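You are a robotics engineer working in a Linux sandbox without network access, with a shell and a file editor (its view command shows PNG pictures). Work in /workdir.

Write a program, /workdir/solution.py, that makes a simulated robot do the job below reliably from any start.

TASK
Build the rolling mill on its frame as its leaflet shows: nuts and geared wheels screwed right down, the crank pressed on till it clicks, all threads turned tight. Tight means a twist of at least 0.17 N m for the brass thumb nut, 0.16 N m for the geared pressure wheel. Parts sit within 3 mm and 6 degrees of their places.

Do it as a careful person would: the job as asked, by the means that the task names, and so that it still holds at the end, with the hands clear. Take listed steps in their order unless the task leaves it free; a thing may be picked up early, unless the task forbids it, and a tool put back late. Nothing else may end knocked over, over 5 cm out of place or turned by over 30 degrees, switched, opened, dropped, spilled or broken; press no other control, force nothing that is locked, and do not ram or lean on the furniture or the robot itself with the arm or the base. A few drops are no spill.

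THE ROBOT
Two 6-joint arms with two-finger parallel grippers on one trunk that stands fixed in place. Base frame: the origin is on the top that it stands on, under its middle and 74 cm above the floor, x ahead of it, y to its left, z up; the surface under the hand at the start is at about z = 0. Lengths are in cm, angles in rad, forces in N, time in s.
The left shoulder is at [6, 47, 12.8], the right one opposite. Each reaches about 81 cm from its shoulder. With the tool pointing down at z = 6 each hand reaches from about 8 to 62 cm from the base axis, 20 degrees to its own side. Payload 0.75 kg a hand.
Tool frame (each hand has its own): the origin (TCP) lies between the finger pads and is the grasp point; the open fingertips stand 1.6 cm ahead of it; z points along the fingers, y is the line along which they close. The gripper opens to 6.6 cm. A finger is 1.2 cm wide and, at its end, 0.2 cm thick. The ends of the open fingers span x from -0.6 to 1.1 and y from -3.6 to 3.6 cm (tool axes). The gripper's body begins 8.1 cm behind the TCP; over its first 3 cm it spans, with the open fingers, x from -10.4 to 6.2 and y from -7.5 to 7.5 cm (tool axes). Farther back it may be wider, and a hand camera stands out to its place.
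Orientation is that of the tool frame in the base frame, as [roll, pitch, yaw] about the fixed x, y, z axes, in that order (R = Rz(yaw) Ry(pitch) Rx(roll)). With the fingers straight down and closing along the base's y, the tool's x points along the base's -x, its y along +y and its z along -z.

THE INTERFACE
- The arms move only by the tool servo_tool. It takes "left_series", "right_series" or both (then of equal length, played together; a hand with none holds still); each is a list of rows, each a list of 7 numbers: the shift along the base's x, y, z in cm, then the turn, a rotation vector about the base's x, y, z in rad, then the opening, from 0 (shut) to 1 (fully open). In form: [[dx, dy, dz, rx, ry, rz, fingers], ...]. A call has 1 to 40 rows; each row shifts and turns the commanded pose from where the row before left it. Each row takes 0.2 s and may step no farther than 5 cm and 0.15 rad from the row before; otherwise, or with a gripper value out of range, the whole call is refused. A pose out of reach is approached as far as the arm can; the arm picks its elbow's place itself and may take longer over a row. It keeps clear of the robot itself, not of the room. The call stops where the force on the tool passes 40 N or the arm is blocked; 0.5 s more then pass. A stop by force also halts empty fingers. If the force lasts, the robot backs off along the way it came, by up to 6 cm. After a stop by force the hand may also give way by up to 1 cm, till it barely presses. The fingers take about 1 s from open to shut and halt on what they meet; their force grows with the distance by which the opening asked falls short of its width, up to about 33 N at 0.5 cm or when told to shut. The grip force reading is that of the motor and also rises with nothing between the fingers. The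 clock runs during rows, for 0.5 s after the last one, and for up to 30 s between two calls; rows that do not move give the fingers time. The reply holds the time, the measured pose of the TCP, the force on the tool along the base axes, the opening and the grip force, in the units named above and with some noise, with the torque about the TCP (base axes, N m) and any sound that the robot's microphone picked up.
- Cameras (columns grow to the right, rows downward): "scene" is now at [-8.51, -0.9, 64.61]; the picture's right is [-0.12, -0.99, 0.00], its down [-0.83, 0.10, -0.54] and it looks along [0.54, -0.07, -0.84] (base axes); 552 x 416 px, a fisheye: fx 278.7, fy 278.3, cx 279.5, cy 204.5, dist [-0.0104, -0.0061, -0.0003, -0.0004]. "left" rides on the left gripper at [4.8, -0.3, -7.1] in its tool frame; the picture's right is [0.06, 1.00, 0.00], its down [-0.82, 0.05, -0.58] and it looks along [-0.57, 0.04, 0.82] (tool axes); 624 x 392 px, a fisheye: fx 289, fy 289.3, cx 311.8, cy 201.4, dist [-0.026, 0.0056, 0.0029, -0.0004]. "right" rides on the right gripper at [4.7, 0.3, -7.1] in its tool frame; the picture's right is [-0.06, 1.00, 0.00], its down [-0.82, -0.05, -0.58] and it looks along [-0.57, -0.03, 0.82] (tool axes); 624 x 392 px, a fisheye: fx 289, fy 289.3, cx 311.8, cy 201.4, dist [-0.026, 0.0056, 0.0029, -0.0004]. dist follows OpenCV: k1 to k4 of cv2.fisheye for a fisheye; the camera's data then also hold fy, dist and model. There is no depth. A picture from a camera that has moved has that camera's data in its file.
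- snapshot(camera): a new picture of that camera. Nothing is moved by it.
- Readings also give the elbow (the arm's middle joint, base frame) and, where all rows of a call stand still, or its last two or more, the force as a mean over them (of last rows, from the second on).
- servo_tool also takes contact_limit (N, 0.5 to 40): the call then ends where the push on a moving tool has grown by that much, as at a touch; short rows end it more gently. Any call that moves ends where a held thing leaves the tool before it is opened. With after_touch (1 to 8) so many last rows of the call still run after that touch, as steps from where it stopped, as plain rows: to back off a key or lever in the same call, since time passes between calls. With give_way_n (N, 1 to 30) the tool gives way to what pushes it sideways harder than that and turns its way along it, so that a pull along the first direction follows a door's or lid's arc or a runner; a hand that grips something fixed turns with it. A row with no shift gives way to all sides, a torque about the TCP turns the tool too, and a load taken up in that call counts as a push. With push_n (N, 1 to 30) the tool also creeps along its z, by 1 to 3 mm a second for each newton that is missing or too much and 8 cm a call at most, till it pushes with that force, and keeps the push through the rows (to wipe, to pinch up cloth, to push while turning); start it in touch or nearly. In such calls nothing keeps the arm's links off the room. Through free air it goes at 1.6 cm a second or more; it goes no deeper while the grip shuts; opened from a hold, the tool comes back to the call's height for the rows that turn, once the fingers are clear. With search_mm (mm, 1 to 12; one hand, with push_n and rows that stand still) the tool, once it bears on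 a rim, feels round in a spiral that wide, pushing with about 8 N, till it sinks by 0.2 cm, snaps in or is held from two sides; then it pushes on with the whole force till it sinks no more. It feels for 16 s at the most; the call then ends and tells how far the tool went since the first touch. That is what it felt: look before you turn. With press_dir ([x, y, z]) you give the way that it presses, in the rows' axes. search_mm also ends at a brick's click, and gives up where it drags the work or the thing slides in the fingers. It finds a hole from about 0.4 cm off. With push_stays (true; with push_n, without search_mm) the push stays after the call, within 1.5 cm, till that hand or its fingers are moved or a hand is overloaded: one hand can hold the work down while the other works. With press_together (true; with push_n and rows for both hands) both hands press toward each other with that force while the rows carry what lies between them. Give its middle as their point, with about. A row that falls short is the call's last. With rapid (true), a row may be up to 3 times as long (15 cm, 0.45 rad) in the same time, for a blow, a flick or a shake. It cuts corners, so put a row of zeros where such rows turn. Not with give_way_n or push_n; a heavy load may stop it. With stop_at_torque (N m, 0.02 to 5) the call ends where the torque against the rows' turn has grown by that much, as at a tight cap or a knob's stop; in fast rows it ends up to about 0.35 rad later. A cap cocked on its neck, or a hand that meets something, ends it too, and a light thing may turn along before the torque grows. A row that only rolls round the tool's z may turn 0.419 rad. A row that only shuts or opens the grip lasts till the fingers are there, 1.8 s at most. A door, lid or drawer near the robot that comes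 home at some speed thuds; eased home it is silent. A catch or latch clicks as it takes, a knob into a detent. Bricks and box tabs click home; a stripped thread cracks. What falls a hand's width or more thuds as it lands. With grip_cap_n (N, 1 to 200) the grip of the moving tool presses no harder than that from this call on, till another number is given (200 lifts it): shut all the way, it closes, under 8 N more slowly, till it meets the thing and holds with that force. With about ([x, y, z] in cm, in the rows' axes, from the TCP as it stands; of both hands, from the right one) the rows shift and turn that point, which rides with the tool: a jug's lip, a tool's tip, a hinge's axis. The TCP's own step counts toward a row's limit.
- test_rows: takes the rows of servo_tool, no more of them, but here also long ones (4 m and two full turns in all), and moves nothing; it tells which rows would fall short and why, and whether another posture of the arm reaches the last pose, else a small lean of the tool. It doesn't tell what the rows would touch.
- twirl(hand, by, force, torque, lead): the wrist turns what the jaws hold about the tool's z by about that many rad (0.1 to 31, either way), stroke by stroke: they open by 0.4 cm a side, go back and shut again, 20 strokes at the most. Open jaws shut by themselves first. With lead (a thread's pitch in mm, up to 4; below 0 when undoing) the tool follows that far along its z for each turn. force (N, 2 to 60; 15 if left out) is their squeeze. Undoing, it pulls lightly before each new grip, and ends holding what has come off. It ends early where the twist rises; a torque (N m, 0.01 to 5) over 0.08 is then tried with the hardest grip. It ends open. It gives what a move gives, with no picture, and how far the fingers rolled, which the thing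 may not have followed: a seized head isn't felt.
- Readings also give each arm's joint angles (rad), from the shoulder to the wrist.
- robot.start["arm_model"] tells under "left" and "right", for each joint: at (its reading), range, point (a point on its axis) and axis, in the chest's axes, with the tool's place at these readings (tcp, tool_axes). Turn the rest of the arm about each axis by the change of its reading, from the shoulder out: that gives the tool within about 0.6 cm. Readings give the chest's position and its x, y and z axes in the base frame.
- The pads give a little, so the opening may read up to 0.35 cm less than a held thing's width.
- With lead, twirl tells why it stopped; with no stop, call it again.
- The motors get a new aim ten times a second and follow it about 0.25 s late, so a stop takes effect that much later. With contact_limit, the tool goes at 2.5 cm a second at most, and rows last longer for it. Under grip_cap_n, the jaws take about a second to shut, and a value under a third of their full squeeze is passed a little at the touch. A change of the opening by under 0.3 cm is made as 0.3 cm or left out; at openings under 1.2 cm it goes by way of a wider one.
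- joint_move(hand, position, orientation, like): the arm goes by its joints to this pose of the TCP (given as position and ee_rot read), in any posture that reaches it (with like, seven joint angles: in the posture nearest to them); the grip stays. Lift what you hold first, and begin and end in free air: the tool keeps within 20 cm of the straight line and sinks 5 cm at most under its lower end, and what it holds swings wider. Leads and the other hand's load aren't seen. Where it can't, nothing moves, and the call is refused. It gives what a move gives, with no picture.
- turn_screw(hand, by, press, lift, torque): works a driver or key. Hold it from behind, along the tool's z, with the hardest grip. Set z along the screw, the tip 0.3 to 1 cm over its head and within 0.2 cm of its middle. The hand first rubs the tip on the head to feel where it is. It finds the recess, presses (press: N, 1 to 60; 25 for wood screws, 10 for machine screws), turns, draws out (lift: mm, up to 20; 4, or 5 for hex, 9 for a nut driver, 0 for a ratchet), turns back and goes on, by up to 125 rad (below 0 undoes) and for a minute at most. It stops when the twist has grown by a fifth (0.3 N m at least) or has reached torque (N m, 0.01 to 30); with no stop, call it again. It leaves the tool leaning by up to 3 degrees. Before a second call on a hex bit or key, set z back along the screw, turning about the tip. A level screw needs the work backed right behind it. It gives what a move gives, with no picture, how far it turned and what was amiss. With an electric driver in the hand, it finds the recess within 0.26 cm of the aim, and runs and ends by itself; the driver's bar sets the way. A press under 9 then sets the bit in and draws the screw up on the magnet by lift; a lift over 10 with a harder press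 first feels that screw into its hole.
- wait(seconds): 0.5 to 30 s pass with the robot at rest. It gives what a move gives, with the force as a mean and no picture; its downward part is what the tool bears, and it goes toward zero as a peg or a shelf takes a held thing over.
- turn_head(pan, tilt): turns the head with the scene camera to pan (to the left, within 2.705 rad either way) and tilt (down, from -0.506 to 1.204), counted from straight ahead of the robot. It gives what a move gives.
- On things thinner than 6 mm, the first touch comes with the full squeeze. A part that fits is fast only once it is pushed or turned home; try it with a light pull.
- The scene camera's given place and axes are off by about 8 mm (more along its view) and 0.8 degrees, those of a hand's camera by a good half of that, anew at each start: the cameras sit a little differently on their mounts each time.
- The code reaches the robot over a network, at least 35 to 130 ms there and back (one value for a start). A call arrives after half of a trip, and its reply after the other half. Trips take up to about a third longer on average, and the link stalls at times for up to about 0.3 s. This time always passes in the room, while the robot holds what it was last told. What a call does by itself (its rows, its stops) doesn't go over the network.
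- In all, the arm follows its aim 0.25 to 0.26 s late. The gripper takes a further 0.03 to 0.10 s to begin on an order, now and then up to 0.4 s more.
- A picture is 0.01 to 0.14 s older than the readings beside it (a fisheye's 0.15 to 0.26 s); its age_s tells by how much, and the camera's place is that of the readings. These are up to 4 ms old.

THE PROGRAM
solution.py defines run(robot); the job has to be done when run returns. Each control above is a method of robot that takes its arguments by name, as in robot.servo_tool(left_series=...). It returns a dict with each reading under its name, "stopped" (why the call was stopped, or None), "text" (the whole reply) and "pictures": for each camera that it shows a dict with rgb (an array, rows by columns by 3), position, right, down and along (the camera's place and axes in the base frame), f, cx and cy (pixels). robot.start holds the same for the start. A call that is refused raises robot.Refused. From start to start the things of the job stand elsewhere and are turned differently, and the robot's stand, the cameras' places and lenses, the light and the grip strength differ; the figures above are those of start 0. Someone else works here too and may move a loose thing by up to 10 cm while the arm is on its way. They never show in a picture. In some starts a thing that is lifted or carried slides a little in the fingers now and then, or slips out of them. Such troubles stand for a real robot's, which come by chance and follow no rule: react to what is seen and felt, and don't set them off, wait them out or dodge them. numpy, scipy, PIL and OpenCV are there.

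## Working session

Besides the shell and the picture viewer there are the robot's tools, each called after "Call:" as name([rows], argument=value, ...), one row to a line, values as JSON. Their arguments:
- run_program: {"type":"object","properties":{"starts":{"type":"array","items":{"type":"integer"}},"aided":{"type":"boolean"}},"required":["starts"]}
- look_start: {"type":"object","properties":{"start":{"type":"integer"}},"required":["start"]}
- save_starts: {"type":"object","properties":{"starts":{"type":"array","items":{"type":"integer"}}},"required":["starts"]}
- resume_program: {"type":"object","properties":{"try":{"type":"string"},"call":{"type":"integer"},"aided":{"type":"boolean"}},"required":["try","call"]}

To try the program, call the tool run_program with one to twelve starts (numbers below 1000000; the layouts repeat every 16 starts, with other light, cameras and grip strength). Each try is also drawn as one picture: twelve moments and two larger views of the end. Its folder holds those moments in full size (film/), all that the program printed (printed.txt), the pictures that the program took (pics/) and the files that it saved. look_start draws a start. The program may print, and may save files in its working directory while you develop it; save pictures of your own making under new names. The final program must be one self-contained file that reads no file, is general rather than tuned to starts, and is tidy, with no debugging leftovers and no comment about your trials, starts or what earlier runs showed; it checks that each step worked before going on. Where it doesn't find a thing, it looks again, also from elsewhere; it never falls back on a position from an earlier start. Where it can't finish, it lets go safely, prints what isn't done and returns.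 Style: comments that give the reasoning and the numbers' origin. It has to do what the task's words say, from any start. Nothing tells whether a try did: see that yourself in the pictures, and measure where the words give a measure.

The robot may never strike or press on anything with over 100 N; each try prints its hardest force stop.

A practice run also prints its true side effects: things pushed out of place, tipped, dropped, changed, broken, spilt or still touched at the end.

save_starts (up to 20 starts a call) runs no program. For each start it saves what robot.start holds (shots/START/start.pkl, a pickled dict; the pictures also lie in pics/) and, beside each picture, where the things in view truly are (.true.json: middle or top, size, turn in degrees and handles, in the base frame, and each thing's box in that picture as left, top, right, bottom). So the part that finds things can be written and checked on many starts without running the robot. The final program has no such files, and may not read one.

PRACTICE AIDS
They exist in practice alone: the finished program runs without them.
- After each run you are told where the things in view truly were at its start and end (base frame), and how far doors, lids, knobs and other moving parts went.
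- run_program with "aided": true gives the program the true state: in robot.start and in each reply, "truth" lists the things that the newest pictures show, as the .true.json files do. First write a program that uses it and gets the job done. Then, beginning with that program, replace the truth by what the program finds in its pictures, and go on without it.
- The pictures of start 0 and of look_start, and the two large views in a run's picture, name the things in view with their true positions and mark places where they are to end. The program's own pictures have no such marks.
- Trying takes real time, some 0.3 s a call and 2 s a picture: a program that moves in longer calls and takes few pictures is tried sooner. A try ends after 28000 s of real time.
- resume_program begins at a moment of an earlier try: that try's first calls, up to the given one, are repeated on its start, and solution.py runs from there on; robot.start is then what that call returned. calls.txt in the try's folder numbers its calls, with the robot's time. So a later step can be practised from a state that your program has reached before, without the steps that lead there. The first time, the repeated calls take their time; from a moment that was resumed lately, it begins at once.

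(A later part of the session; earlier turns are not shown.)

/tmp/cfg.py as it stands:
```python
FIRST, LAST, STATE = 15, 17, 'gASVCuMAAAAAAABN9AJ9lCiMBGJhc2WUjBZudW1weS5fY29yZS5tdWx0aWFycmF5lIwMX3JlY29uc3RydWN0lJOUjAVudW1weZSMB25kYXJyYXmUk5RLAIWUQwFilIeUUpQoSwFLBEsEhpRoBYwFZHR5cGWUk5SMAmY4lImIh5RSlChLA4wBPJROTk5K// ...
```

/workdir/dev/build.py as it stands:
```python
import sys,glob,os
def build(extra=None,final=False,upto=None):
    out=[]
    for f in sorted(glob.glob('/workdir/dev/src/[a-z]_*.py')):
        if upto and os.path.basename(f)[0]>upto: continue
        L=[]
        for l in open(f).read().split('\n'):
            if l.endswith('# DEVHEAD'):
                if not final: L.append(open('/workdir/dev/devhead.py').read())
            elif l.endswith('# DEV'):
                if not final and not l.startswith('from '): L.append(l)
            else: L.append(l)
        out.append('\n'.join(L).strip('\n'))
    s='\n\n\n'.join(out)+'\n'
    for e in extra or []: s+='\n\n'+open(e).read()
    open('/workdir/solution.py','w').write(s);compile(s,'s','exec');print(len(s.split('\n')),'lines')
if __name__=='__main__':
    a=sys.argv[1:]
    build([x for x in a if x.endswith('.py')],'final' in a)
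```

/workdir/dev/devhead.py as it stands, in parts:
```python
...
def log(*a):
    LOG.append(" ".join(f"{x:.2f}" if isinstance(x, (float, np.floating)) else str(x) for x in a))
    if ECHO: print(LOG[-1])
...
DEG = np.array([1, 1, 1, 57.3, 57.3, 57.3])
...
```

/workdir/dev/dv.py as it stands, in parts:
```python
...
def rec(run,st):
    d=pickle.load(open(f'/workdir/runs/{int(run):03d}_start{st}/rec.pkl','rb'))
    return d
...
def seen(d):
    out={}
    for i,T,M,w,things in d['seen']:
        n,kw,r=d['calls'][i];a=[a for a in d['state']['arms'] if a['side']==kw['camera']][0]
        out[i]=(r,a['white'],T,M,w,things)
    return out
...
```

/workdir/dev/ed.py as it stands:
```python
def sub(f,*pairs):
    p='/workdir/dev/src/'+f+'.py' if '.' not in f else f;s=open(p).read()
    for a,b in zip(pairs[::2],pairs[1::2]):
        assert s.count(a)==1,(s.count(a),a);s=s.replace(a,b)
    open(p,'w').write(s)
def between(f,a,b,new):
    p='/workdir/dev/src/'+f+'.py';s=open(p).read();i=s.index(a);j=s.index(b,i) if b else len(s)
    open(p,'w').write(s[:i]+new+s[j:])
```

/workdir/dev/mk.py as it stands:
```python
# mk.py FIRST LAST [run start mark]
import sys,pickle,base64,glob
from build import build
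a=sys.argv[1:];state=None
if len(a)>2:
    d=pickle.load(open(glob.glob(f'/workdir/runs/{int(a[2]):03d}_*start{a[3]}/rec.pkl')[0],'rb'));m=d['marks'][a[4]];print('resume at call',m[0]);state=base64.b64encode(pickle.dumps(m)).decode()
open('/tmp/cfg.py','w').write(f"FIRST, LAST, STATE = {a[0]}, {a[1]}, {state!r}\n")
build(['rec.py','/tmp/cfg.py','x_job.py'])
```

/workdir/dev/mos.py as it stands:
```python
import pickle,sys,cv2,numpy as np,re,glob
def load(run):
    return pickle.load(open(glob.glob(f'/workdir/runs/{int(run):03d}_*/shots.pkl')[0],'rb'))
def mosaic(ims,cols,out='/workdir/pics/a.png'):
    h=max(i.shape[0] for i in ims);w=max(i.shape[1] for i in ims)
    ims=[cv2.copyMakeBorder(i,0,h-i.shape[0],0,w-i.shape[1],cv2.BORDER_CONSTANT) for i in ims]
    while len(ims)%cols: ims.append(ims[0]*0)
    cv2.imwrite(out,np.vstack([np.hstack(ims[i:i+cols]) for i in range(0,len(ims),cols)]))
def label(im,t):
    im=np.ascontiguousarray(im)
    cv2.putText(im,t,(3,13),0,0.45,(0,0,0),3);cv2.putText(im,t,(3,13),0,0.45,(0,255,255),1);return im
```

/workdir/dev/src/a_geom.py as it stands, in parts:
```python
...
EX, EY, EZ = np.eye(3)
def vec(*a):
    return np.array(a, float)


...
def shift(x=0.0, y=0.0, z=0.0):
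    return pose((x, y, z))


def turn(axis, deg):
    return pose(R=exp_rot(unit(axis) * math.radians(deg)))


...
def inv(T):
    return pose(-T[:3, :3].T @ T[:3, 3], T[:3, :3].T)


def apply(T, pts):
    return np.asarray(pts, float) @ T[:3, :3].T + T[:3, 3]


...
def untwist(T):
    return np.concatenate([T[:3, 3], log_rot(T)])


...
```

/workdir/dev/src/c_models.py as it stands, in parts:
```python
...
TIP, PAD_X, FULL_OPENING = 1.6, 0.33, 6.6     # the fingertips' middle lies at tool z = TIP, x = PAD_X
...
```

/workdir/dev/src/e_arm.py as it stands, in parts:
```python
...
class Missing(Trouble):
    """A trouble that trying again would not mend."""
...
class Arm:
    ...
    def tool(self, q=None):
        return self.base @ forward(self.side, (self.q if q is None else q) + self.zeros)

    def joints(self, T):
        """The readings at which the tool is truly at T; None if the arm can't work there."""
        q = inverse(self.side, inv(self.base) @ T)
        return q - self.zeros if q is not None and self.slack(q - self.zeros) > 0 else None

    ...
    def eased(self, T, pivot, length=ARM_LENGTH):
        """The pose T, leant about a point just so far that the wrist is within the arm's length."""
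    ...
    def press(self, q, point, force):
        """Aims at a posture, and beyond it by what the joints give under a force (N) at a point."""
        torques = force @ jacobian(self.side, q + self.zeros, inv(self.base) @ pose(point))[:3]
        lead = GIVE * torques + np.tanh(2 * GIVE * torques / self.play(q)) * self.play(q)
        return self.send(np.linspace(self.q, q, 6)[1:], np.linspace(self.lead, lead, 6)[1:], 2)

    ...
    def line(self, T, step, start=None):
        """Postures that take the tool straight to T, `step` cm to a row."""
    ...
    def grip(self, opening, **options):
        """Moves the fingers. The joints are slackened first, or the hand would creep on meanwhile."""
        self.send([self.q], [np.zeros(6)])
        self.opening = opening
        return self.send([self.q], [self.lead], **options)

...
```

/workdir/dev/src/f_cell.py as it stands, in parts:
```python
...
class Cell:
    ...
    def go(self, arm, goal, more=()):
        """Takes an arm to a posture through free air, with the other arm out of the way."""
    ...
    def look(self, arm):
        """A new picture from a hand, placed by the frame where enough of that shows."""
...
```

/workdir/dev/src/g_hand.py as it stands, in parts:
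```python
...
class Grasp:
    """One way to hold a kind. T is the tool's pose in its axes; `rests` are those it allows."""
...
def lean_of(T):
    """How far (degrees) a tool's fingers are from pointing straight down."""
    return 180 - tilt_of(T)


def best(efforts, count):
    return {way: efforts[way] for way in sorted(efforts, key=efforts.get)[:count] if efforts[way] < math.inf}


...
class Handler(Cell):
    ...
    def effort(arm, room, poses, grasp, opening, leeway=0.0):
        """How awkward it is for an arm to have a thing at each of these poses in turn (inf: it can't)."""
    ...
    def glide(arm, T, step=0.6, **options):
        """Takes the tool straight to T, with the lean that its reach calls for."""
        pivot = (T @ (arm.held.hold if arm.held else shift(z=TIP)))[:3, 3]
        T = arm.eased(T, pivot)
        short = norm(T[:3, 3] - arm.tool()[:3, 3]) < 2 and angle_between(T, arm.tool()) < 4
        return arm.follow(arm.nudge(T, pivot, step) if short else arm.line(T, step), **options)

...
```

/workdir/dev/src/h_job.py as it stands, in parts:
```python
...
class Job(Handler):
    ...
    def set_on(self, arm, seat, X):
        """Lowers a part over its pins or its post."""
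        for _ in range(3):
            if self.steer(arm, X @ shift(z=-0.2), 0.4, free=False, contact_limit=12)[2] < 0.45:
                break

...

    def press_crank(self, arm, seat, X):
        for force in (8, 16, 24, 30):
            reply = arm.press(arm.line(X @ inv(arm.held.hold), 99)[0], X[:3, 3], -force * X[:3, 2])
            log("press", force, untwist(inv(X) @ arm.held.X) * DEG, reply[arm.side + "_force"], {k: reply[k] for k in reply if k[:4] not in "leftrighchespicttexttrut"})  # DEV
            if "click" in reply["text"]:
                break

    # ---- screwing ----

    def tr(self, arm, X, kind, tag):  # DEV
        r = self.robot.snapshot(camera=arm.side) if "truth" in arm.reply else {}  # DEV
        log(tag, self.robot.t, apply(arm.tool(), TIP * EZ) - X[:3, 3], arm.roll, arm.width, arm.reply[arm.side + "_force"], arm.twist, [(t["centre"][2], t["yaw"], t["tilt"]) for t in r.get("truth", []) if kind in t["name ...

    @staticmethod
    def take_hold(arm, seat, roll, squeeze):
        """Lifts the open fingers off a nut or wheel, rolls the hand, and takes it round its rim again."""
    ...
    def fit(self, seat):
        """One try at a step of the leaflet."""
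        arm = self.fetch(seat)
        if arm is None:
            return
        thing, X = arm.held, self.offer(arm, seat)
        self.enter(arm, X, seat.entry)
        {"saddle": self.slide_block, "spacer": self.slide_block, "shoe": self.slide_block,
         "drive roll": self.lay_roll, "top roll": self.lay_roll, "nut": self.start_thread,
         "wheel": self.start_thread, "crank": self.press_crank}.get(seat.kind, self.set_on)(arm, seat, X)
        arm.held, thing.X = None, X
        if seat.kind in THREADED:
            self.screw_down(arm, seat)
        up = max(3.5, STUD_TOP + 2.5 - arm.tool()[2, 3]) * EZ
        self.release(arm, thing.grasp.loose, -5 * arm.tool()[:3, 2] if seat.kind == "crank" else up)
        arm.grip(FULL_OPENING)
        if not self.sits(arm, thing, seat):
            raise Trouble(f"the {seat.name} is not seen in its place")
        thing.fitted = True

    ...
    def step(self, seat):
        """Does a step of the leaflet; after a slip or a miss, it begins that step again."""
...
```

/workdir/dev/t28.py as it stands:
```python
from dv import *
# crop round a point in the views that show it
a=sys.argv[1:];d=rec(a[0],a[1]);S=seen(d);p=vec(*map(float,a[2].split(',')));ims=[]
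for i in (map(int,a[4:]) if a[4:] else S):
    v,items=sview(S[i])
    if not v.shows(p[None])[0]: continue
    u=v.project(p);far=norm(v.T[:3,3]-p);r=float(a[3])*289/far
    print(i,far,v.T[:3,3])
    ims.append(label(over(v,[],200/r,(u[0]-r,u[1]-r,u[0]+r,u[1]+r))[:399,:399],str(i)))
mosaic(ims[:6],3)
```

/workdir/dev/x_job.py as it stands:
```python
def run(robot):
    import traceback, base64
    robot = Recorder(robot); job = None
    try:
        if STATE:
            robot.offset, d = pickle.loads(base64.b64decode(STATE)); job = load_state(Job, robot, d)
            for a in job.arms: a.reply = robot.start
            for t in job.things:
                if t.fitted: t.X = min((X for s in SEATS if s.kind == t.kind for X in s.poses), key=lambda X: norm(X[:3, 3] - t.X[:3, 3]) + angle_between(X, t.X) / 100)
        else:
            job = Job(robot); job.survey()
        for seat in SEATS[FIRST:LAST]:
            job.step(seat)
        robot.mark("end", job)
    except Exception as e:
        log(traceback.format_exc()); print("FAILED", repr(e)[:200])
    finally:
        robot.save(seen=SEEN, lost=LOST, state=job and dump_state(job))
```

Call:
resume_program(try="019_start4", call=756, aided=true)

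```text
start 4: the program ran to its end; ended at 1334 s after 116 calls; force stops 0; side effects: none; picture: runs/020_start4/film.png
truly, at the start (base frame, cm): bronze bearing saddle middle [43.7, 10.8, 1.2], turned 76.0 degrees; bronze bearing saddle middle [46.9, 20.0, 1.2], turned 143.0 degrees; long drive roll middle [32.0, 36.8, 2.8], turned -17.0 degrees; white bearing spacer middle [44.0, 49.7, 1.8], turned 116.0 degrees; white bearing spacer middle [21.7, 36.6, 1.8], turned -27.0 degrees; short top roll middle [38.6, 35.7, 2.8], turned -17.0 degrees; black bearing shoe middle [19.3, 14.6, 1.2], turned -41.0 degrees; black bearing shoe middle [32.6, -0.8, 1.2], turned -122.0 degrees; mill bridge middle [24.6, -14.6, 2.4], turned 154.0 degrees; pinion tee handle middle [46.5, -7.5, 6.5], turned 90.0 degrees; gear guard middle [58.9, -20.3, 6.7], turned -12.0 degrees; feed guide middle [7.4, -15.0, 4.8], turned -176.0 degrees; brass thumb nut middle [17.7, 8.4, 0.7], turned 48.0 degrees; geared pressure wheel middle [44.9, 3.6, 3.0], turned 14.0 degrees; brass thumb nut middle [13.5, 3.5, 0.7], turned -41.0 degrees; geared pressure wheel middle [54.1, -11.2, 3.0], turned -93.0 degrees
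truly, at the end (base frame, cm): bronze bearing saddle middle [32.0, 8.9, 7.4], turned -90.0 degrees; long drive roll middle [32.0, 12.9, 8.5], turned 0.0 degrees; white bearing spacer middle [32.0, 8.9, 10.3], turned 90.0 degrees; short top roll middle [32.0, 13.8, 12.1], turned 0.0 degrees; black bearing shoe middle [32.0, 8.9, 13.3], turned -90.0 degrees; mill bridge middle [32.0, 13.1, 17.4], turned -90.0 degrees; pinion tee handle middle [31.9, 13.1, 19.9], turned 90.0 degrees; gear guard middle [32.1, 20.7, 7.9], turned -90.0 degrees; feed guide middle [27.4, 13.0, 6.0], turned -90.0 degrees; brass thumb nut middle [34.7, 8.9, 16.9], turned -94.0 degrees; geared pressure wheel middle [32.0, 17.2, 17.5], turned 25.0 degrees; brass thumb nut middle [29.3, 17.1, 16.9], turned 26.0 degrees; geared pressure wheel middle [32.0, 9.0, 17.5], turned -115.0 degrees; mill crank middle [32.0, 4.5, 5.6], turned 68.0 degrees; screw holder middle [46.5, -7.5, 2.5], turned -90.0 degrees; brass finial middle [35.0, -23.5, 1.1], turned 90.0 degrees
crank: the crank is not seen in its place
crank: the crank is not seen in its place
sim 1334.2 real 283 cpu 10 calls 117 pics 29 at 12:39:21
```

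```bash
cd /workdir/dev && ./lg 20 4 "=====" "^held\|^pick err\|^locate" 62 | cut -c1-210
```

```text
===== tee handle 0
fetch tee handle left lean 56.26 [. . 6.1] [ 14.45 -20.53 2.67] tilt .04 relay False
grip 1.27 1.38 32.80
lifted 5 [-.14 .17 4.69] [.5, -3.7, -3.9]
steer [-.05 -.14 -.26 .24 -.22 -.04] [.8, -.8, .6] 1.27
offer [ .13 -.14 -.25 .19 -1.74 .06]
steer [-.18 .02 -. .49 .23 .29] [-.5, 4.0, -3.3] 1.27
steer [-.02 -.13 .16 .14 -.19 .2 ] [.8, -2.4, .9] 1.27
steer [ .04 .04 .09 .02 -.79 .48] [.4, -2.0, .7] 1.27
steer [ .02 .02 -.09 -. -.09 .22] [.3, -3.3, -.2] 1.27
entered after 1
steer [ .11 -.01 .39 .14 -1.27 -.2 ] [-5.2, -1.4, 9.5] 1.27
sits .06 .82 152.00 .56 .45 .28 .17 .12 .06 .05 .06
===== crank 1189.10
fetch crank right lean 45.06 [. . 1.25] [ 7.44 -22.87 .03] tilt .07 relay False
grip 2.33 2.36 32.60
lifted 3 [-.01 -.31 2.86] [-.5, -.2, -4.8]
steer [-.07 .04 .02 -.33 -.06 .42] [-2.4, -2.5, .1] 2.33
offer [-.02 -.01 .1 -.34 -.44 .21]
steer [-.09 -. -.02 .25 .17 .04] [-3.1, -5.4, -.7] 2.33
steer [.01 .07 .07 1.12 2.51 .29] [2.2, 3.7, .5] 2.33
entered after 1
press 8 [-.21 .05 .26 .1 .22 -.04] [-3.7, -8.5, -4.5] {'stopped': None, 'time_s': 1221.8, 'head pan, tilt': [-.141, 1.201]}
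press 16 [-.23 .05 .21 .04 .1 -.02] [-4.1, -14.0, -5.4] {'stopped': None, 'time_s': 1223.8, 'head pan, tilt': [-.141, 1.201]}
press 24 [-.24 .06 .17 .11 .14 -.08] [-4.6, -17.3, -6.0] {'stopped': None, 'time_s': 1225.8, 'head pan, tilt': [-.141, 1.201]}
press 30 [-.27 .06 .16 -.02 .18 -.13] [-4.6, -19.5, -5.8] {'stopped': None, 'time_s': 1227.8, 'head pan, tilt': [-.141, 1.201]}
sits .43 1.34 213.00 .25 .32 .18 .14 .06
sits .39 1.18 404.00 .21 .28 .15 .10 .06
sits .39 1.18 591.00 .21 .27 .14 .09 .06
TROUBLE the crank is not seen in its place 54
fetch crank right lean 34.87 [. . 1.25] [ .03 -5.77 8.36] tilt 91.12 relay False
grip 2.33 2.36 32.60
lifted 3 [-.11 -.49 1.15] [2.4, 1.3, -12.1]
steer [-.05 -.06 -.2 .03 -.02 .07] [-4.3, -6.3, -2.2] 2.15
offer [ .04 -.07 -.2 .12 -.69 .4 ]
steer [-.1 -.11 -.06 -.32 .05 -.19] [2.5, 3.7, -.1] 2.15
steer [ .17 -.01 .08 .05 .38 .14] [2.0, 3.2, -.8] 2.15
steer [ .24 -.17 .23 -.32 -.16 -.04] [-4.2, -5.8, -1.0] 2.15
steer [ .21 .05 .1 -.07 -.39 -.07] [4.6, 6.2, -1.9] 2.15
steer [-.03 -.05 -.03 -.38 .4 -.13] [1.6, 2.2, -1.6] 2.15
steer [ .07 -.16 .24 -.22 .07 -.13] [-4.0, -6.0, -2.0] 2.15
steer [ .03 -.1 .2 -.17 .14 -.11] [-3.7, -7.0, -1.3] 2.15
entered after 2
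press 8 [-.24 -.03 .17 -.16 -.24 .22] [-3.8, -8.3, -5.8] {'stopped': None, 'time_s': 1273.8, 'head pan, tilt': [-.141, 1.201]}
press 16 [-.27 -.01 .13 -.24 . .08] [-1.8, -8.9, -7.8] {'stopped': None, 'time_s': 1275.8, 'head pan, tilt': [-.141, 1.201]}
press 24 [-.26 -.03 .1 -.05 .04 -.03] [-2.2, -11.9, -6.5] {'stopped': None, 'time_s': 1277.8, 'head pan, tilt': [-.141, 1.201]}
press 30 [-.26 -.01 .09 .03 .02 -.03] [-4.1, -18.6, -11.2] {'stopped': None, 'time_s': 1279.7, 'head pan, tilt': [-.141, 1.201]}
sits .56 3.18 180.00 .27 .36 .21 .15 .05
sits .51 3.77 371.50 .22 .31 .19 .12 .07
sits .51 3.74 561.00 .20 .30 .15 .09 .06
TROUBLE the crank is not seen in its place 89
fetch crank right lean 36.01 [. . 1.25] [ .05 -5.9 8.34] tilt 92.25 relay False
grip 2.33 2.36 33.00
lifted 3 [-.11 -.4 .59] [1.2, 5.0, -18.3]
steer [-.1 -.17 -.06 -.2 -.02 .49] [-3.1, -5.3, -.7] 2.33
offer [-.14 -.16 -.05 -.44 -. .44]
steer [-.09 .01 -.03 .34 .98 .61] [-.1, .6, -.8] 2.33
steer [-.01 -.03 -.02 -.01 .21 -.08] [-3.9, -5.7, -1.4] 2.33
steer [-.07 .07 -.01 .19 -.38 .1 ] [-4.4, -4.4, -.8] 2.33
steer [-.07 .05 .02 .17 .72 .28] [2.2, 3.1, .1] 2.33
entered after 1
press 8 [-.22 .02 .21 -.02 -.15 -.01] [-2.5, -5.7, -4.1] {'stopped': None, 'time_s': 1322.1, 'head pan, tilt': [-.141, 1.201]}
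```

```bash
cd /workdir/dev && grep -v snap /workdir/runs/020_start4/log.txt | grep "^#" | cut -c1-200 | head; tail -7 /workdir/runs/020_start4/log.txt | cut -c1-100; python - <<'E'
from dv import *
d=rec(20,4)
last=None
for i,(n,kw,r) in enumerate(d['calls']):
    c=[(t['name'][5:10],t['centre'],t.get('size')) for t in r.get('truth',[]) if 'crank' in t['name'] or 'drive' in t['name']]
    if n=='snapshot' and c!=last and i in range(28,56): print(i,c)
    last=c
print(d['calls'][45][2]['text'][-260:]); print(list(seen(d)))
E
python t28.py 20 4 0,-6.5,8.5 4 36 38 50 52 54 116 | head -8
```

```text
press 8 [-0.22  0.02  0.21 -0.02 -0.15 -0.01] [-2.5, -5.7, -4.1] {'stopped': None, 'time_s': 1322.1,
press 16 [-0.3  -0.01  0.12  0.12 -0.12 -0.09] [-5.2, -13.0, -7.1] {'stopped': None, 'time_s': 1324.
press 24 [-0.32 -0.    0.1   0.1  -0.08 -0.11] [-4.9, -17.6, -8.6] {'stopped': None, 'time_s': 1326.
press 30 [-0.34  0.03  0.08  0.23 -0.1  -0.17] [-6.3, -21.1, -8.7] {'stopped': None, 'time_s': 1328.
#116 snap right t=1334.2
frame right px 3.34 edges 0.68 n 275.00 moved [-0.03 -0.02  0.   -0.14  0.01  0.09]
sits 0.28 0.69 180.50 0.28 0.37 0.17 0.10 0.08
38 [('drive', [32.0, 12.7, 8.5], [3.5, 3.5, 14.3]), ('crank', [32.1, 2.2, 5.8], [7.8, 2.4, 5.8])]
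, 1.576, 0.984, 0.571, 1.826]
right_elbow: [17.31, -31.8, 36.9]
right joints allow a turn about the tool's z of: [1.222, -4.887]
chest position: [-0.01, -0.0, 12.8]
chest axes: [[1.0, 0.0, 0.0], [0.0, 1.0, 0.0], [0.0, 0.0, 1.0]]
head pan, tilt: [-0.141, 1.201]
[2, 4, 9, 11, 13, 24, 27, 29, 34, 36, 38, 50, 52, 54, 56, 58, 63, 65, 67, 72, 85, 87, 89, 91, 93, 98, 100, 102, 116]
36 10.180102243097375 [  0.47 -12.46  16.74]
38 9.47543930448129 [  0.09 -11.55  16.52]
50 13.211849534268563 [  0.26 -12.73  20.15]
52 21.404685701647015 [ -5.18 -21.47  22.89]
54 20.385886023050034 [-14.1  -10.3   22.72]
116 13.463458184738219 [  0.58 -10.37  21.38]
```

View /workdir/pics/a.png

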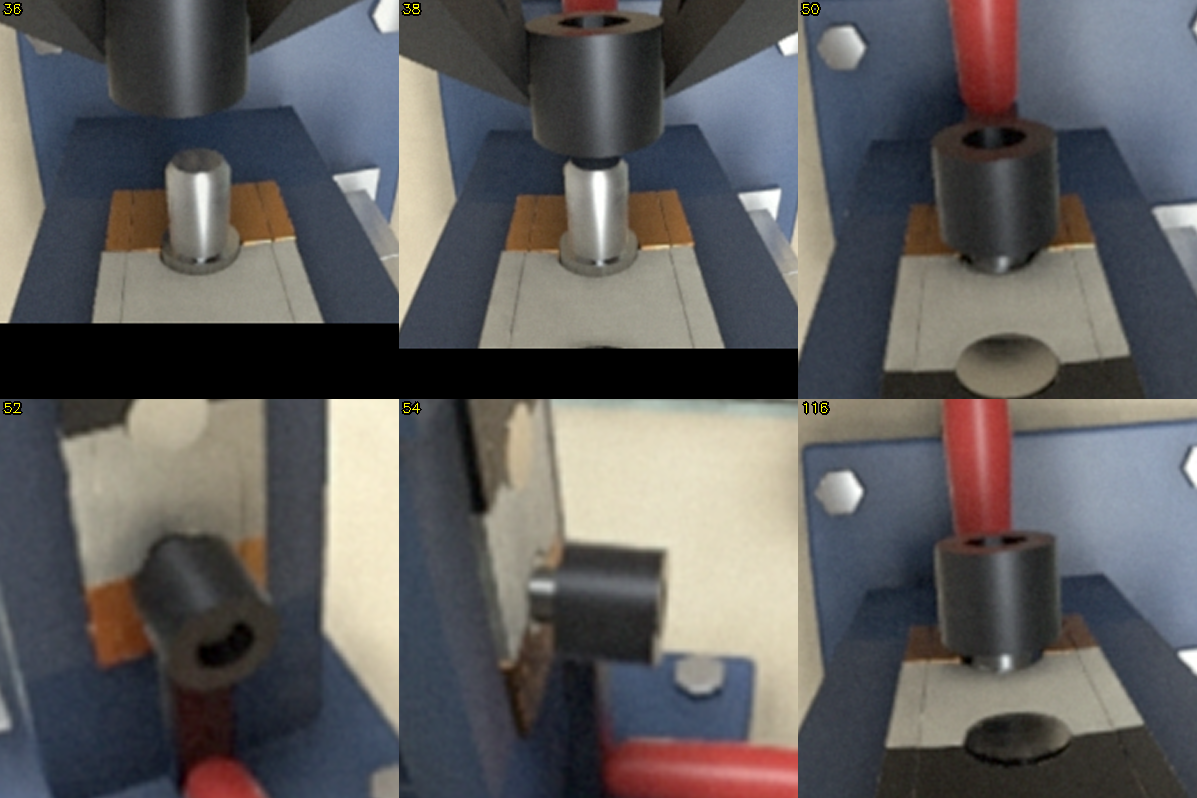

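```bash
cd /workdir/dev && python - <<'E'
from ed import *
sub('h_job','for force in (8, 16, 24, 30):','for force in (12, 24, 32, 38, 44, 50, 56):','if "click" in reply["text"]:','self.tr(arm, X, "crank", "c"); log([(t["name"], t["centre"]) for t in self.robot.calls[-1][2]["truth"] if t["name"][-4:] in "rankrollidge"])  # DEV\n            if "click" in reply["text"] or reply["stopped"]:')
sub('x_job.py','job.step(seat)','job.step(seat) if FIRST < 16 else job.fit(seat)')
E
python mk.py 16 17 20 4 "crank"
```

```text
resume at call 780
2139 lines
```

Call:
resume_program(try="020_start4", call=780, aided=true)

```text
start 4: the program ran to its end; ended at 1252 s after 40 calls; force stops 0; side effects: none; picture: runs/021_start4/film.png
truly, at the start (base frame, cm): bronze bearing saddle middle [43.7, 10.8, 1.2], turned 76.0 degrees; bronze bearing saddle middle [46.9, 20.0, 1.2], turned 143.0 degrees; long drive roll middle [32.0, 36.8, 2.8], turned -17.0 degrees; white bearing spacer middle [44.0, 49.7, 1.8], turned 116.0 degrees; white bearing spacer middle [21.7, 36.6, 1.8], turned -27.0 degrees; short top roll middle [38.6, 35.7, 2.8], turned -17.0 degrees; black bearing shoe middle [19.3, 14.6, 1.2], turned -41.0 degrees; black bearing shoe middle [32.6, -0.8, 1.2], turned -122.0 degrees; mill bridge middle [24.6, -14.6, 2.4], turned 154.0 degrees; pinion tee handle middle [46.5, -7.5, 6.5], turned 90.0 degrees; gear guard middle [58.9, -20.3, 6.7], turned -12.0 degrees; feed guide middle [7.4, -15.0, 4.8], turned -176.0 degrees; brass thumb nut middle [17.7, 8.4, 0.7], turned 48.0 degrees; geared pressure wheel middle [44.9, 3.6, 3.0], turned 14.0 degrees; brass thumb nut middle [13.5, 3.5, 0.7], turned -41.0 degrees; geared pressure wheel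 middle [54.1, -11.2, 3.0], turned -93.0 degrees
truly, at the end (base frame, cm): bronze bearing saddle middle [32.0, 8.9, 7.4], turned -90.0 degrees; long drive roll middle [32.0, 12.9, 8.5], turned 0.0 degrees; white bearing spacer middle [32.0, 8.9, 10.3], turned 90.0 degrees; short top roll middle [32.0, 13.8, 12.1], turned 0.0 degrees; black bearing shoe middle [32.0, 8.8, 13.3], turned -90.0 degrees; mill bridge middle [32.0, 13.1, 17.4], turned -90.0 degrees; pinion tee handle middle [31.9, 13.1, 19.9], turned 90.0 degrees; gear guard middle [32.1, 20.7, 7.9], turned -90.0 degrees; feed guide middle [27.4, 13.0, 6.0], turned -90.0 degrees; brass thumb nut middle [34.7, 8.9, 16.9], turned -94.0 degrees; geared pressure wheel middle [32.0, 17.2, 17.5], turned 25.0 degrees; brass thumb nut middle [29.3, 17.1, 16.9], turned 26.0 degrees; geared pressure wheel middle [32.0, 9.0, 17.5], turned -115.0 degrees; mill crank middle [31.9, 4.4, 5.6], turned 122.0 degrees; screw holder middle [46.5, -7.5, 2.5], turned -90.0 degrees; white painted spool middle [20.0, -23.5, 2.2], turned 90.0 degrees
FAILED Trouble('the crank is not seen in its place')
sim 1252.1 real 104 cpu 5 calls 41 pics 15 at 12:43:35
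```

```bash
cd /workdir/dev && ./lg 21 4 "entered" "^held\|^pick err\|^locate\|^c " 30 | cut -c1-210
```

```text
entered after 1
press 12 [-.27 .07 .18 -.03 -.1 .35] [-4.9, -11.3, -5.4] {'stopped': None, 'time_s': 1222.6, 'head pan, tilt': [-.141, 1.201]}
[('long drive roll', [32.0, 12.9, 8.5]), ('short top roll', [32.0, 13.8, 12.1]), ('mill bridge', [32.0, 13.1, 17.4]), ('mill crank', [32.1, 4.5, 5.9])]
press 24 [-.3 .07 .15 -.11 -.14 .19] [-4.4, -15.2, -6.2] {'stopped': None, 'time_s': 1224.7, 'head pan, tilt': [-.141, 1.201]}
[('long drive roll', [32.0, 12.9, 8.5]), ('short top roll', [32.0, 13.8, 12.1]), ('mill bridge', [32.0, 13.1, 17.4]), ('mill crank', [32.1, 4.6, 5.9])]
press 32 [-.32 .04 .12 -.25 -.14 .21] [-3.1, -20.4, -5.6] {'stopped': None, 'time_s': 1226.7, 'head pan, tilt': [-.141, 1.201]}
[('long drive roll', [32.0, 12.9, 8.5]), ('short top roll', [32.0, 13.8, 12.1]), ('mill bridge', [32.0, 13.1, 17.4]), ('mill crank', [32.1, 4.6, 6.0])]
press 38 [-.34 .06 .11 -.12 -.18 .08] [-3.0, -22.0, -5.9] {'stopped': None, 'time_s': 1228.8, 'head pan, tilt': [-.141, 1.201]}
[('long drive roll', [32.0, 12.9, 8.5]), ('short top roll', [32.0, 13.8, 12.1]), ('mill bridge', [32.0, 13.1, 17.4]), ('mill crank', [32.1, 4.6, 6.0])]
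press 44 [-.44 .06 .03 -.34 .08 .34] [-4.4, -23.1, -6.8] {'stopped': None, 'time_s': 1230.8, 'head pan, tilt': [-.141, 1.201]}
[('long drive roll', [32.0, 12.9, 8.5]), ('short top roll', [32.0, 13.8, 12.1]), ('mill bridge', [32.0, 13.1, 17.4]), ('mill crank', [32.1, 4.6, 6.0])]
press 50 [-.47 .07 -.01 -.09 .09 .16] [-4.7, -24.3, -9.8] {'stopped': None, 'time_s': 1232.9, 'head pan, tilt': [-.141, 1.201]}
[('long drive roll', [32.0, 12.9, 8.5]), ('short top roll', [32.0, 13.8, 12.1]), ('mill bridge', [32.0, 13.1, 17.4]), ('mill crank', [32.0, 4.6, 6.0])]
press 56 [-.55 .01 -.13 -.16 .2 .24] [-3.3, -23.4, -9.9] {'stopped': None, 'time_s': 1235.0, 'head pan, tilt': [-.141, 1.201]}
[('long drive roll', [32.0, 12.9, 8.5]), ('short top roll', [32.0, 13.8, 12.1]), ('mill bridge', [32.0, 13.1, 17.4]), ('mill crank', [31.9, 4.6, 6.0])]
sits .43 2.03 192.50 .23 .31 .17 .11 .06
sits .40 1.99 401.50 .20 .27 .13 .09 .06
sits .38 2.14 591.50 .26 .26 .14 .08 .06
Traceback (most recent call last):
 File "solution.py", line 2133, in run
 job.step(seat) if FIRST < 16 else job.fit(seat)
 ~~~~~~~^^^^^^
 File "solution.py", line 2054, in fit
 raise Trouble(f"the {seat.name} is not seen in its place")
<run_path>.Trouble: the crank is not seen in its place
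```

```bash
cd /workdir/dev && grep -h -i "thud\|click\|sound\|heard" /workdir/runs/0*/log.txt | cut -c1-330 | head -3; python - <<'E'
from ed import *
between('h_job','    def press_crank(','    # ---- screwing','''    def press_crank(self, arm, thing):
        """Pushes on the hub with a fingertip on either side of its bore; a grip would slide before it clicks."""
        face, room = (0, 0, 2.0), self.room(thing)
        pushes = [Grasp("crank", (face, -0.5 * abs(math.tan(math.radians(lean))), 1.6, None), R @ turn(EY, lean), False)
                  for R in ALL_ROUND for lean in (-50, -40, -30, -20, 20, 30, 40, 50)]
        efforts = best({push: self.effort(arm, room, [thing.X, thing.X @ shift(z=2.5)], push, push.width)
                        - (lean_of(thing.X @ push.T) / 30) ** 2 + (lean_of(push.T) / 25) ** 2 for push in pushes}, 1)
        if not efforts:
            raise Missing("no hand can push the crank on")
        push, = efforts
        arm.opening = push.width
        self.go(arm, arm.joints(arm.eased(thing.X @ shift(z=2.5) @ push.T, apply(thing.X @ shift(z=2.5), face))))
        self.look(arm)
        for height in (1.0, 0.6):
            self.glide(arm, thing.X @ shift(z=height) @ push.T, 0.4)
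        q = arm.line(arm.eased(thing.X @ shift(z=0.2) @ push.T, apply(thing.X, face)), 99)[0]
        for force in (10, 20, 28, 36, 44, 52):
            reply = arm.press(q, apply(thing.X, face), -force * thing.X[:3, 2])
            log("press", force, lean_of(push.T), untwist(inv(thing.X) @ arm.tool() @ inv(push.T)) * DEG, reply[arm.side + "_force"], arm.width)  # DEV
            self.tr(arm, thing.X, "crank", "c"); log([(t["centre"]) for t in self.robot.calls[-1][2].get("truth", []) if t["name"][-4:] in "rankrollidge"])  # DEV
            if "click" in reply["text"] or reply["stopped"]:
                break
        self.glide(arm, thing.X @ shift(z=3) @ push.T, 0.4)

''')
sub('h_job',''', "crank": self.press_crank}''','}','''        arm.grip(FULL_OPENING)
        if not self.sits''','''        if seat.kind == "crank":
            self.press_crank(arm, thing)
        arm.grip(FULL_OPENING)
        if not self.sits''','''contact_limit=12)[2] < 0.45:''','''contact_limit=12)[2] < 0.55:''')
E
python mk.py 16 17 20 4 "crank"
```

```text
#182 twirl t=656.9 the grip shut on nothing | heard: thud / fingers rolled: 0.035 / strokes: 2 / stopped: the grip shut on nothing
#166 servo_tool t=285.7 stopped in row 8 (left hand): the held thing left the tool; the commanded pose is now the measured one | heard: thud / stopped in row 8 (left hand): the held thing left the tool; the commanded pose is now the measured one
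resume at call 780
2157 lines
```

Call:
resume_program(try="020_start4", call=780, aided=true)

```text
start 4: the program ran to its end; ended at 1263 s after 45 calls; force stops 0; side effects: none; picture: runs/022_start4/film.png
truly, at the start (base frame, cm): bronze bearing saddle middle [43.7, 10.8, 1.2], turned 76.0 degrees; bronze bearing saddle middle [46.9, 20.0, 1.2], turned 143.0 degrees; long drive roll middle [32.0, 36.8, 2.8], turned -17.0 degrees; white bearing spacer middle [44.0, 49.7, 1.8], turned 116.0 degrees; white bearing spacer middle [21.7, 36.6, 1.8], turned -27.0 degrees; short top roll middle [38.6, 35.7, 2.8], turned -17.0 degrees; black bearing shoe middle [19.3, 14.6, 1.2], turned -41.0 degrees; black bearing shoe middle [32.6, -0.8, 1.2], turned -122.0 degrees; mill bridge middle [24.6, -14.6, 2.4], turned 154.0 degrees; pinion tee handle middle [46.5, -7.5, 6.5], turned 90.0 degrees; gear guard middle [58.9, -20.3, 6.7], turned -12.0 degrees; feed guide middle [7.4, -15.0, 4.8], turned -176.0 degrees; brass thumb nut middle [17.7, 8.4, 0.7], turned 48.0 degrees; geared pressure wheel middle [44.9, 3.6, 3.0], turned 14.0 degrees; brass thumb nut middle [13.5, 3.5, 0.7], turned -41.0 degrees; geared pressure wheel middle [54.1, -11.2, 3.0], turned -93.0 degrees
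truly, at the end (base frame, cm): bronze bearing saddle middle [32.0, 8.9, 7.4], turned -90.0 degrees; long drive roll middle [32.0, 12.9, 8.5], turned 0.0 degrees; white bearing spacer middle [32.0, 17.2, 10.3], turned 90.0 degrees; white bearing spacer middle [32.0, 9.0, 10.3], turned 90.0 degrees; short top roll middle [32.0, 13.8, 12.1], turned 0.0 degrees; black bearing shoe middle [32.0, 8.9, 13.3], turned -90.0 degrees; mill bridge middle [32.0, 13.1, 17.4], turned -90.0 degrees; pinion tee handle middle [31.9, 13.1, 19.9], turned 90.0 degrees; gear guard middle [32.1, 20.7, 7.9], turned -90.0 degrees; feed guide middle [27.4, 13.0, 6.0], turned -90.0 degrees; brass thumb nut middle [34.7, 8.9, 16.9], turned -94.0 degrees; geared pressure wheel middle [32.0, 17.2, 17.5], turned 25.0 degrees; brass thumb nut middle [29.3, 17.1, 16.9], turned 26.0 degrees; geared pressure wheel middle [32.0, 9.0, 17.5], turned -115.0 degrees; mill crank middle [32.3, 4.2, 5.4], turned 61.0 degrees; screw holder middle [46.5, -7.5, 2.5], turned -90.0 degrees
FAILED Trouble('the crank is not seen in its place')
sim 1262.7 real 90 cpu 5 calls 46 pics 15 at 12:46:26
```

```bash
cd /workdir/dev && ./lg 22 4 "entered" "^held\|^pick err\|^locate\|^c " 24 | cut -c1-210
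```

```text
entered after 1
#18 servo_tool t=1223.2 stopped in row 7 (right hand): the force on the tool changed by as much as was asked
steer [-.06 .08 .33 -. .03 -.3 ] [.1, -1.1, .6] 2.33
press 10 30.00 [-.45 .26 -.03 .35 .56 -.41] [-1.1, -3.6, -1.3] 1.62
[[32.0, 12.9, 8.5], [32.0, 13.8, 12.1], [32.0, 13.1, 17.4], [32.0, 4.6, 5.7]]
press 20 30.00 [-.64 .32 -.14 .59 .96 -.4 ] [-1.8, -6.9, -.6] 1.65
[[32.0, 12.9, 8.5], [32.0, 13.8, 12.1], [32.0, 13.1, 17.4], [32.0, 4.6, 5.7]]
press 28 30.00 [-1.09 .48 -.39 .71 1.39 -.19] [.7, -5.1, -1.8] 1.65
[[32.0, 12.9, 8.5], [32.0, 13.8, 12.1], [32.0, 13.1, 17.4], [32.0, 4.6, 5.7]]
press 36 30.00 [-1.55 .27 -.94 1.06 2.23 -.25] [2.6, -.8, -1.7] 1.65
[[32.0, 12.9, 8.5], [32.0, 13.8, 12.1], [32.0, 13.1, 17.4], [32.0, 4.5, 5.7]]
press 44 30.00 [-2.26 -1.55 -2.11 -.99 3.05 -.1 ] [-.5, -.8, -1.4] 1.62
[[32.0, 12.9, 8.5], [32.0, 13.8, 12.1], [32.0, 13.1, 17.4], [32.0, 4.3, 5.4]]
press 52 30.00 [-2.34 -1.64 -2.11 -1.08 3.03 -.21] [-.2, -3.6, -2.5] 1.62
[[32.0, 12.9, 8.5], [32.0, 13.8, 12.1], [32.0, 13.1, 17.4], [32.0, 4.3, 5.4]]
sits 1.04 2.68 229.50 .09 .18 .21 .12 .09
sits .88 3.23 443.50 .08 .16 .15 .09 .06
sits .86 2.81 624.50 .09 .14 .14 .08 .06
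Traceback (most recent call last):
 File "solution.py", line 2151, in run
 job.step(seat) if FIRST < 16 else job.fit(seat)
 ~~~~~~~^^^^^^
 File "solution.py", line 2072, in fit
 raise Trouble(f"the {seat.name} is not seen in its place")
```

```bash
cd /workdir/dev && python - <<'E'
from ed import *
sub('h_job','''        face, room = (0, 0, 2.0), self.room(thing)
        pushes = [Grasp("crank", (face, -0.5 * abs(math.tan(math.radians(lean))), 1.6, None), R @ turn(EY, lean), False)
                  for R in ALL_ROUND for lean in (-50, -40, -30, -20, 20, 30, 40, 50)]
''','''        face, room = vec(0.15, 0, 2.0), self.room(thing)
        turns = [(R @ turn(EY, lean), np.sign(lean)) for R in ALL_ROUND for lean in (-50, -40, -30, -20, 20, 30, 40, 50)]
        pushes = [Grasp("crank", (face - 0.5 * s * R[:3, 0], 0, 1.3, None), R, False) for R, s in turns]     # by the tips' corners
''','''        for height in (1.0, 0.6):
            self.glide(arm, thing.X @ shift(z=height) @ push.T, 0.4)
        q = arm.line(arm.eased(thing.X @ shift(z=0.2) @ push.T, apply(thing.X, face)), 99)[0]
        for force in (10, 20, 28, 36, 44, 52):
            reply = arm.press(q, ''','''        for height in (1.0, 0.5, 0.1):
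            self.glide(arm, thing.X @ shift(z=height) @ push.T, 0.3, free=height > 0.8)
            log("near", untwist(inv(thing.X) @ arm.tool() @ inv(push.T)) * DEG, arm.reply[arm.side + "_force"]); self.look(arm)  # DEV
        for force in (7, 13, 18, 23, 27, 30, 33, 35):
            reply = arm.press(arm.q, ''')
E
python mk.py 16 17 20 4 "crank"
```

```text
resume at call 780
2157 lines
```

Call:
resume_program(try="020_start4", call=780, aided=true)

```text
start 4: the program ran to its end; ended at 1228 s after 22 calls; force stops 0; side effects: none; picture: runs/023_start4/film.png
truly, at the start (base frame, cm): bronze bearing saddle middle [43.7, 10.8, 1.2], turned 76.0 degrees; bronze bearing saddle middle [46.9, 20.0, 1.2], turned 143.0 degrees; long drive roll middle [32.0, 36.8, 2.8], turned -17.0 degrees; white bearing spacer middle [44.0, 49.7, 1.8], turned 116.0 degrees; white bearing spacer middle [21.7, 36.6, 1.8], turned -27.0 degrees; short top roll middle [38.6, 35.7, 2.8], turned -17.0 degrees; black bearing shoe middle [19.3, 14.6, 1.2], turned -41.0 degrees; black bearing shoe middle [32.6, -0.8, 1.2], turned -122.0 degrees; mill bridge middle [24.6, -14.6, 2.4], turned 154.0 degrees; pinion tee handle middle [46.5, -7.5, 6.5], turned 90.0 degrees; gear guard middle [58.9, -20.3, 6.7], turned -12.0 degrees; feed guide middle [7.4, -15.0, 4.8], turned -176.0 degrees; brass thumb nut middle [17.7, 8.4, 0.7], turned 48.0 degrees; geared pressure wheel middle [44.9, 3.6, 3.0], turned 14.0 degrees; brass thumb nut middle [13.5, 3.5, 0.7], turned -41.0 degrees; geared pressure wheel middle [54.1, -11.2, 3.0], turned -93.0 degrees
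truly, at the end (base frame, cm): bronze bearing saddle middle [32.0, 8.9, 7.4], turned -90.0 degrees; long drive roll middle [32.0, 12.9, 8.5], turned 0.0 degrees; white bearing spacer middle [32.0, 9.0, 10.3], turned 90.0 degrees; short top roll middle [32.0, 13.8, 12.1], turned 0.0 degrees; black bearing shoe middle [32.0, 8.9, 13.3], turned -90.0 degrees; mill bridge middle [32.0, 13.1, 17.4], turned -90.0 degrees; pinion tee handle middle [31.9, 13.1, 19.9], turned 90.0 degrees; gear guard middle [32.1, 20.7, 7.9], turned -90.0 degrees; feed guide middle [27.4, 13.0, 6.0], turned -90.0 degrees; brass thumb nut middle [34.7, 8.9, 16.9], turned -94.0 degrees; geared pressure wheel middle [32.0, 17.2, 17.5], turned 25.0 degrees; brass thumb nut middle [29.3, 17.1, 16.9], turned 26.0 degrees; geared pressure wheel middle [32.0, 9.0, 17.5], turned -115.0 degrees; mill crank middle [32.0, 4.5, 5.7], turned 100.0 degrees; screw holder middle [46.5, -7.5, 2.5], turned -90.0 degrees; brass finial middle [35.0, -23.5, 1.1], turned 90.0 degrees
FAILED Missing('no hand can push the crank on')
sim 1227.7 real 39 cpu 2 calls 23 pics 5 at 12:48:32
```

```bash
cd /workdir/dev && ./lg 23 4 "entered" "^held\|^pick err\|^locate\|^c " 28 | cut -c1-210
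```

```text
entered after 1
steer [-.07 .08 .32 .09 .08 -.03] [-6.4, -13.6, 1.8] 2.33
Traceback (most recent call last):
 File "solution.py", line 2151, in run
 job.step(seat) if FIRST < 16 else job.fit(seat)
 ~~~~~~~^^^^^^
 File "solution.py", line 2069, in fit
 self.press_crank(arm, thing)
 ~~~~~~~~~~~~~~~~^^^^^^^^^^^^
 File "solution.py", line 1948, in press_crank
 raise Missing("no hand can push the crank on")
<run_path>.Missing: no hand can push the crank on
```

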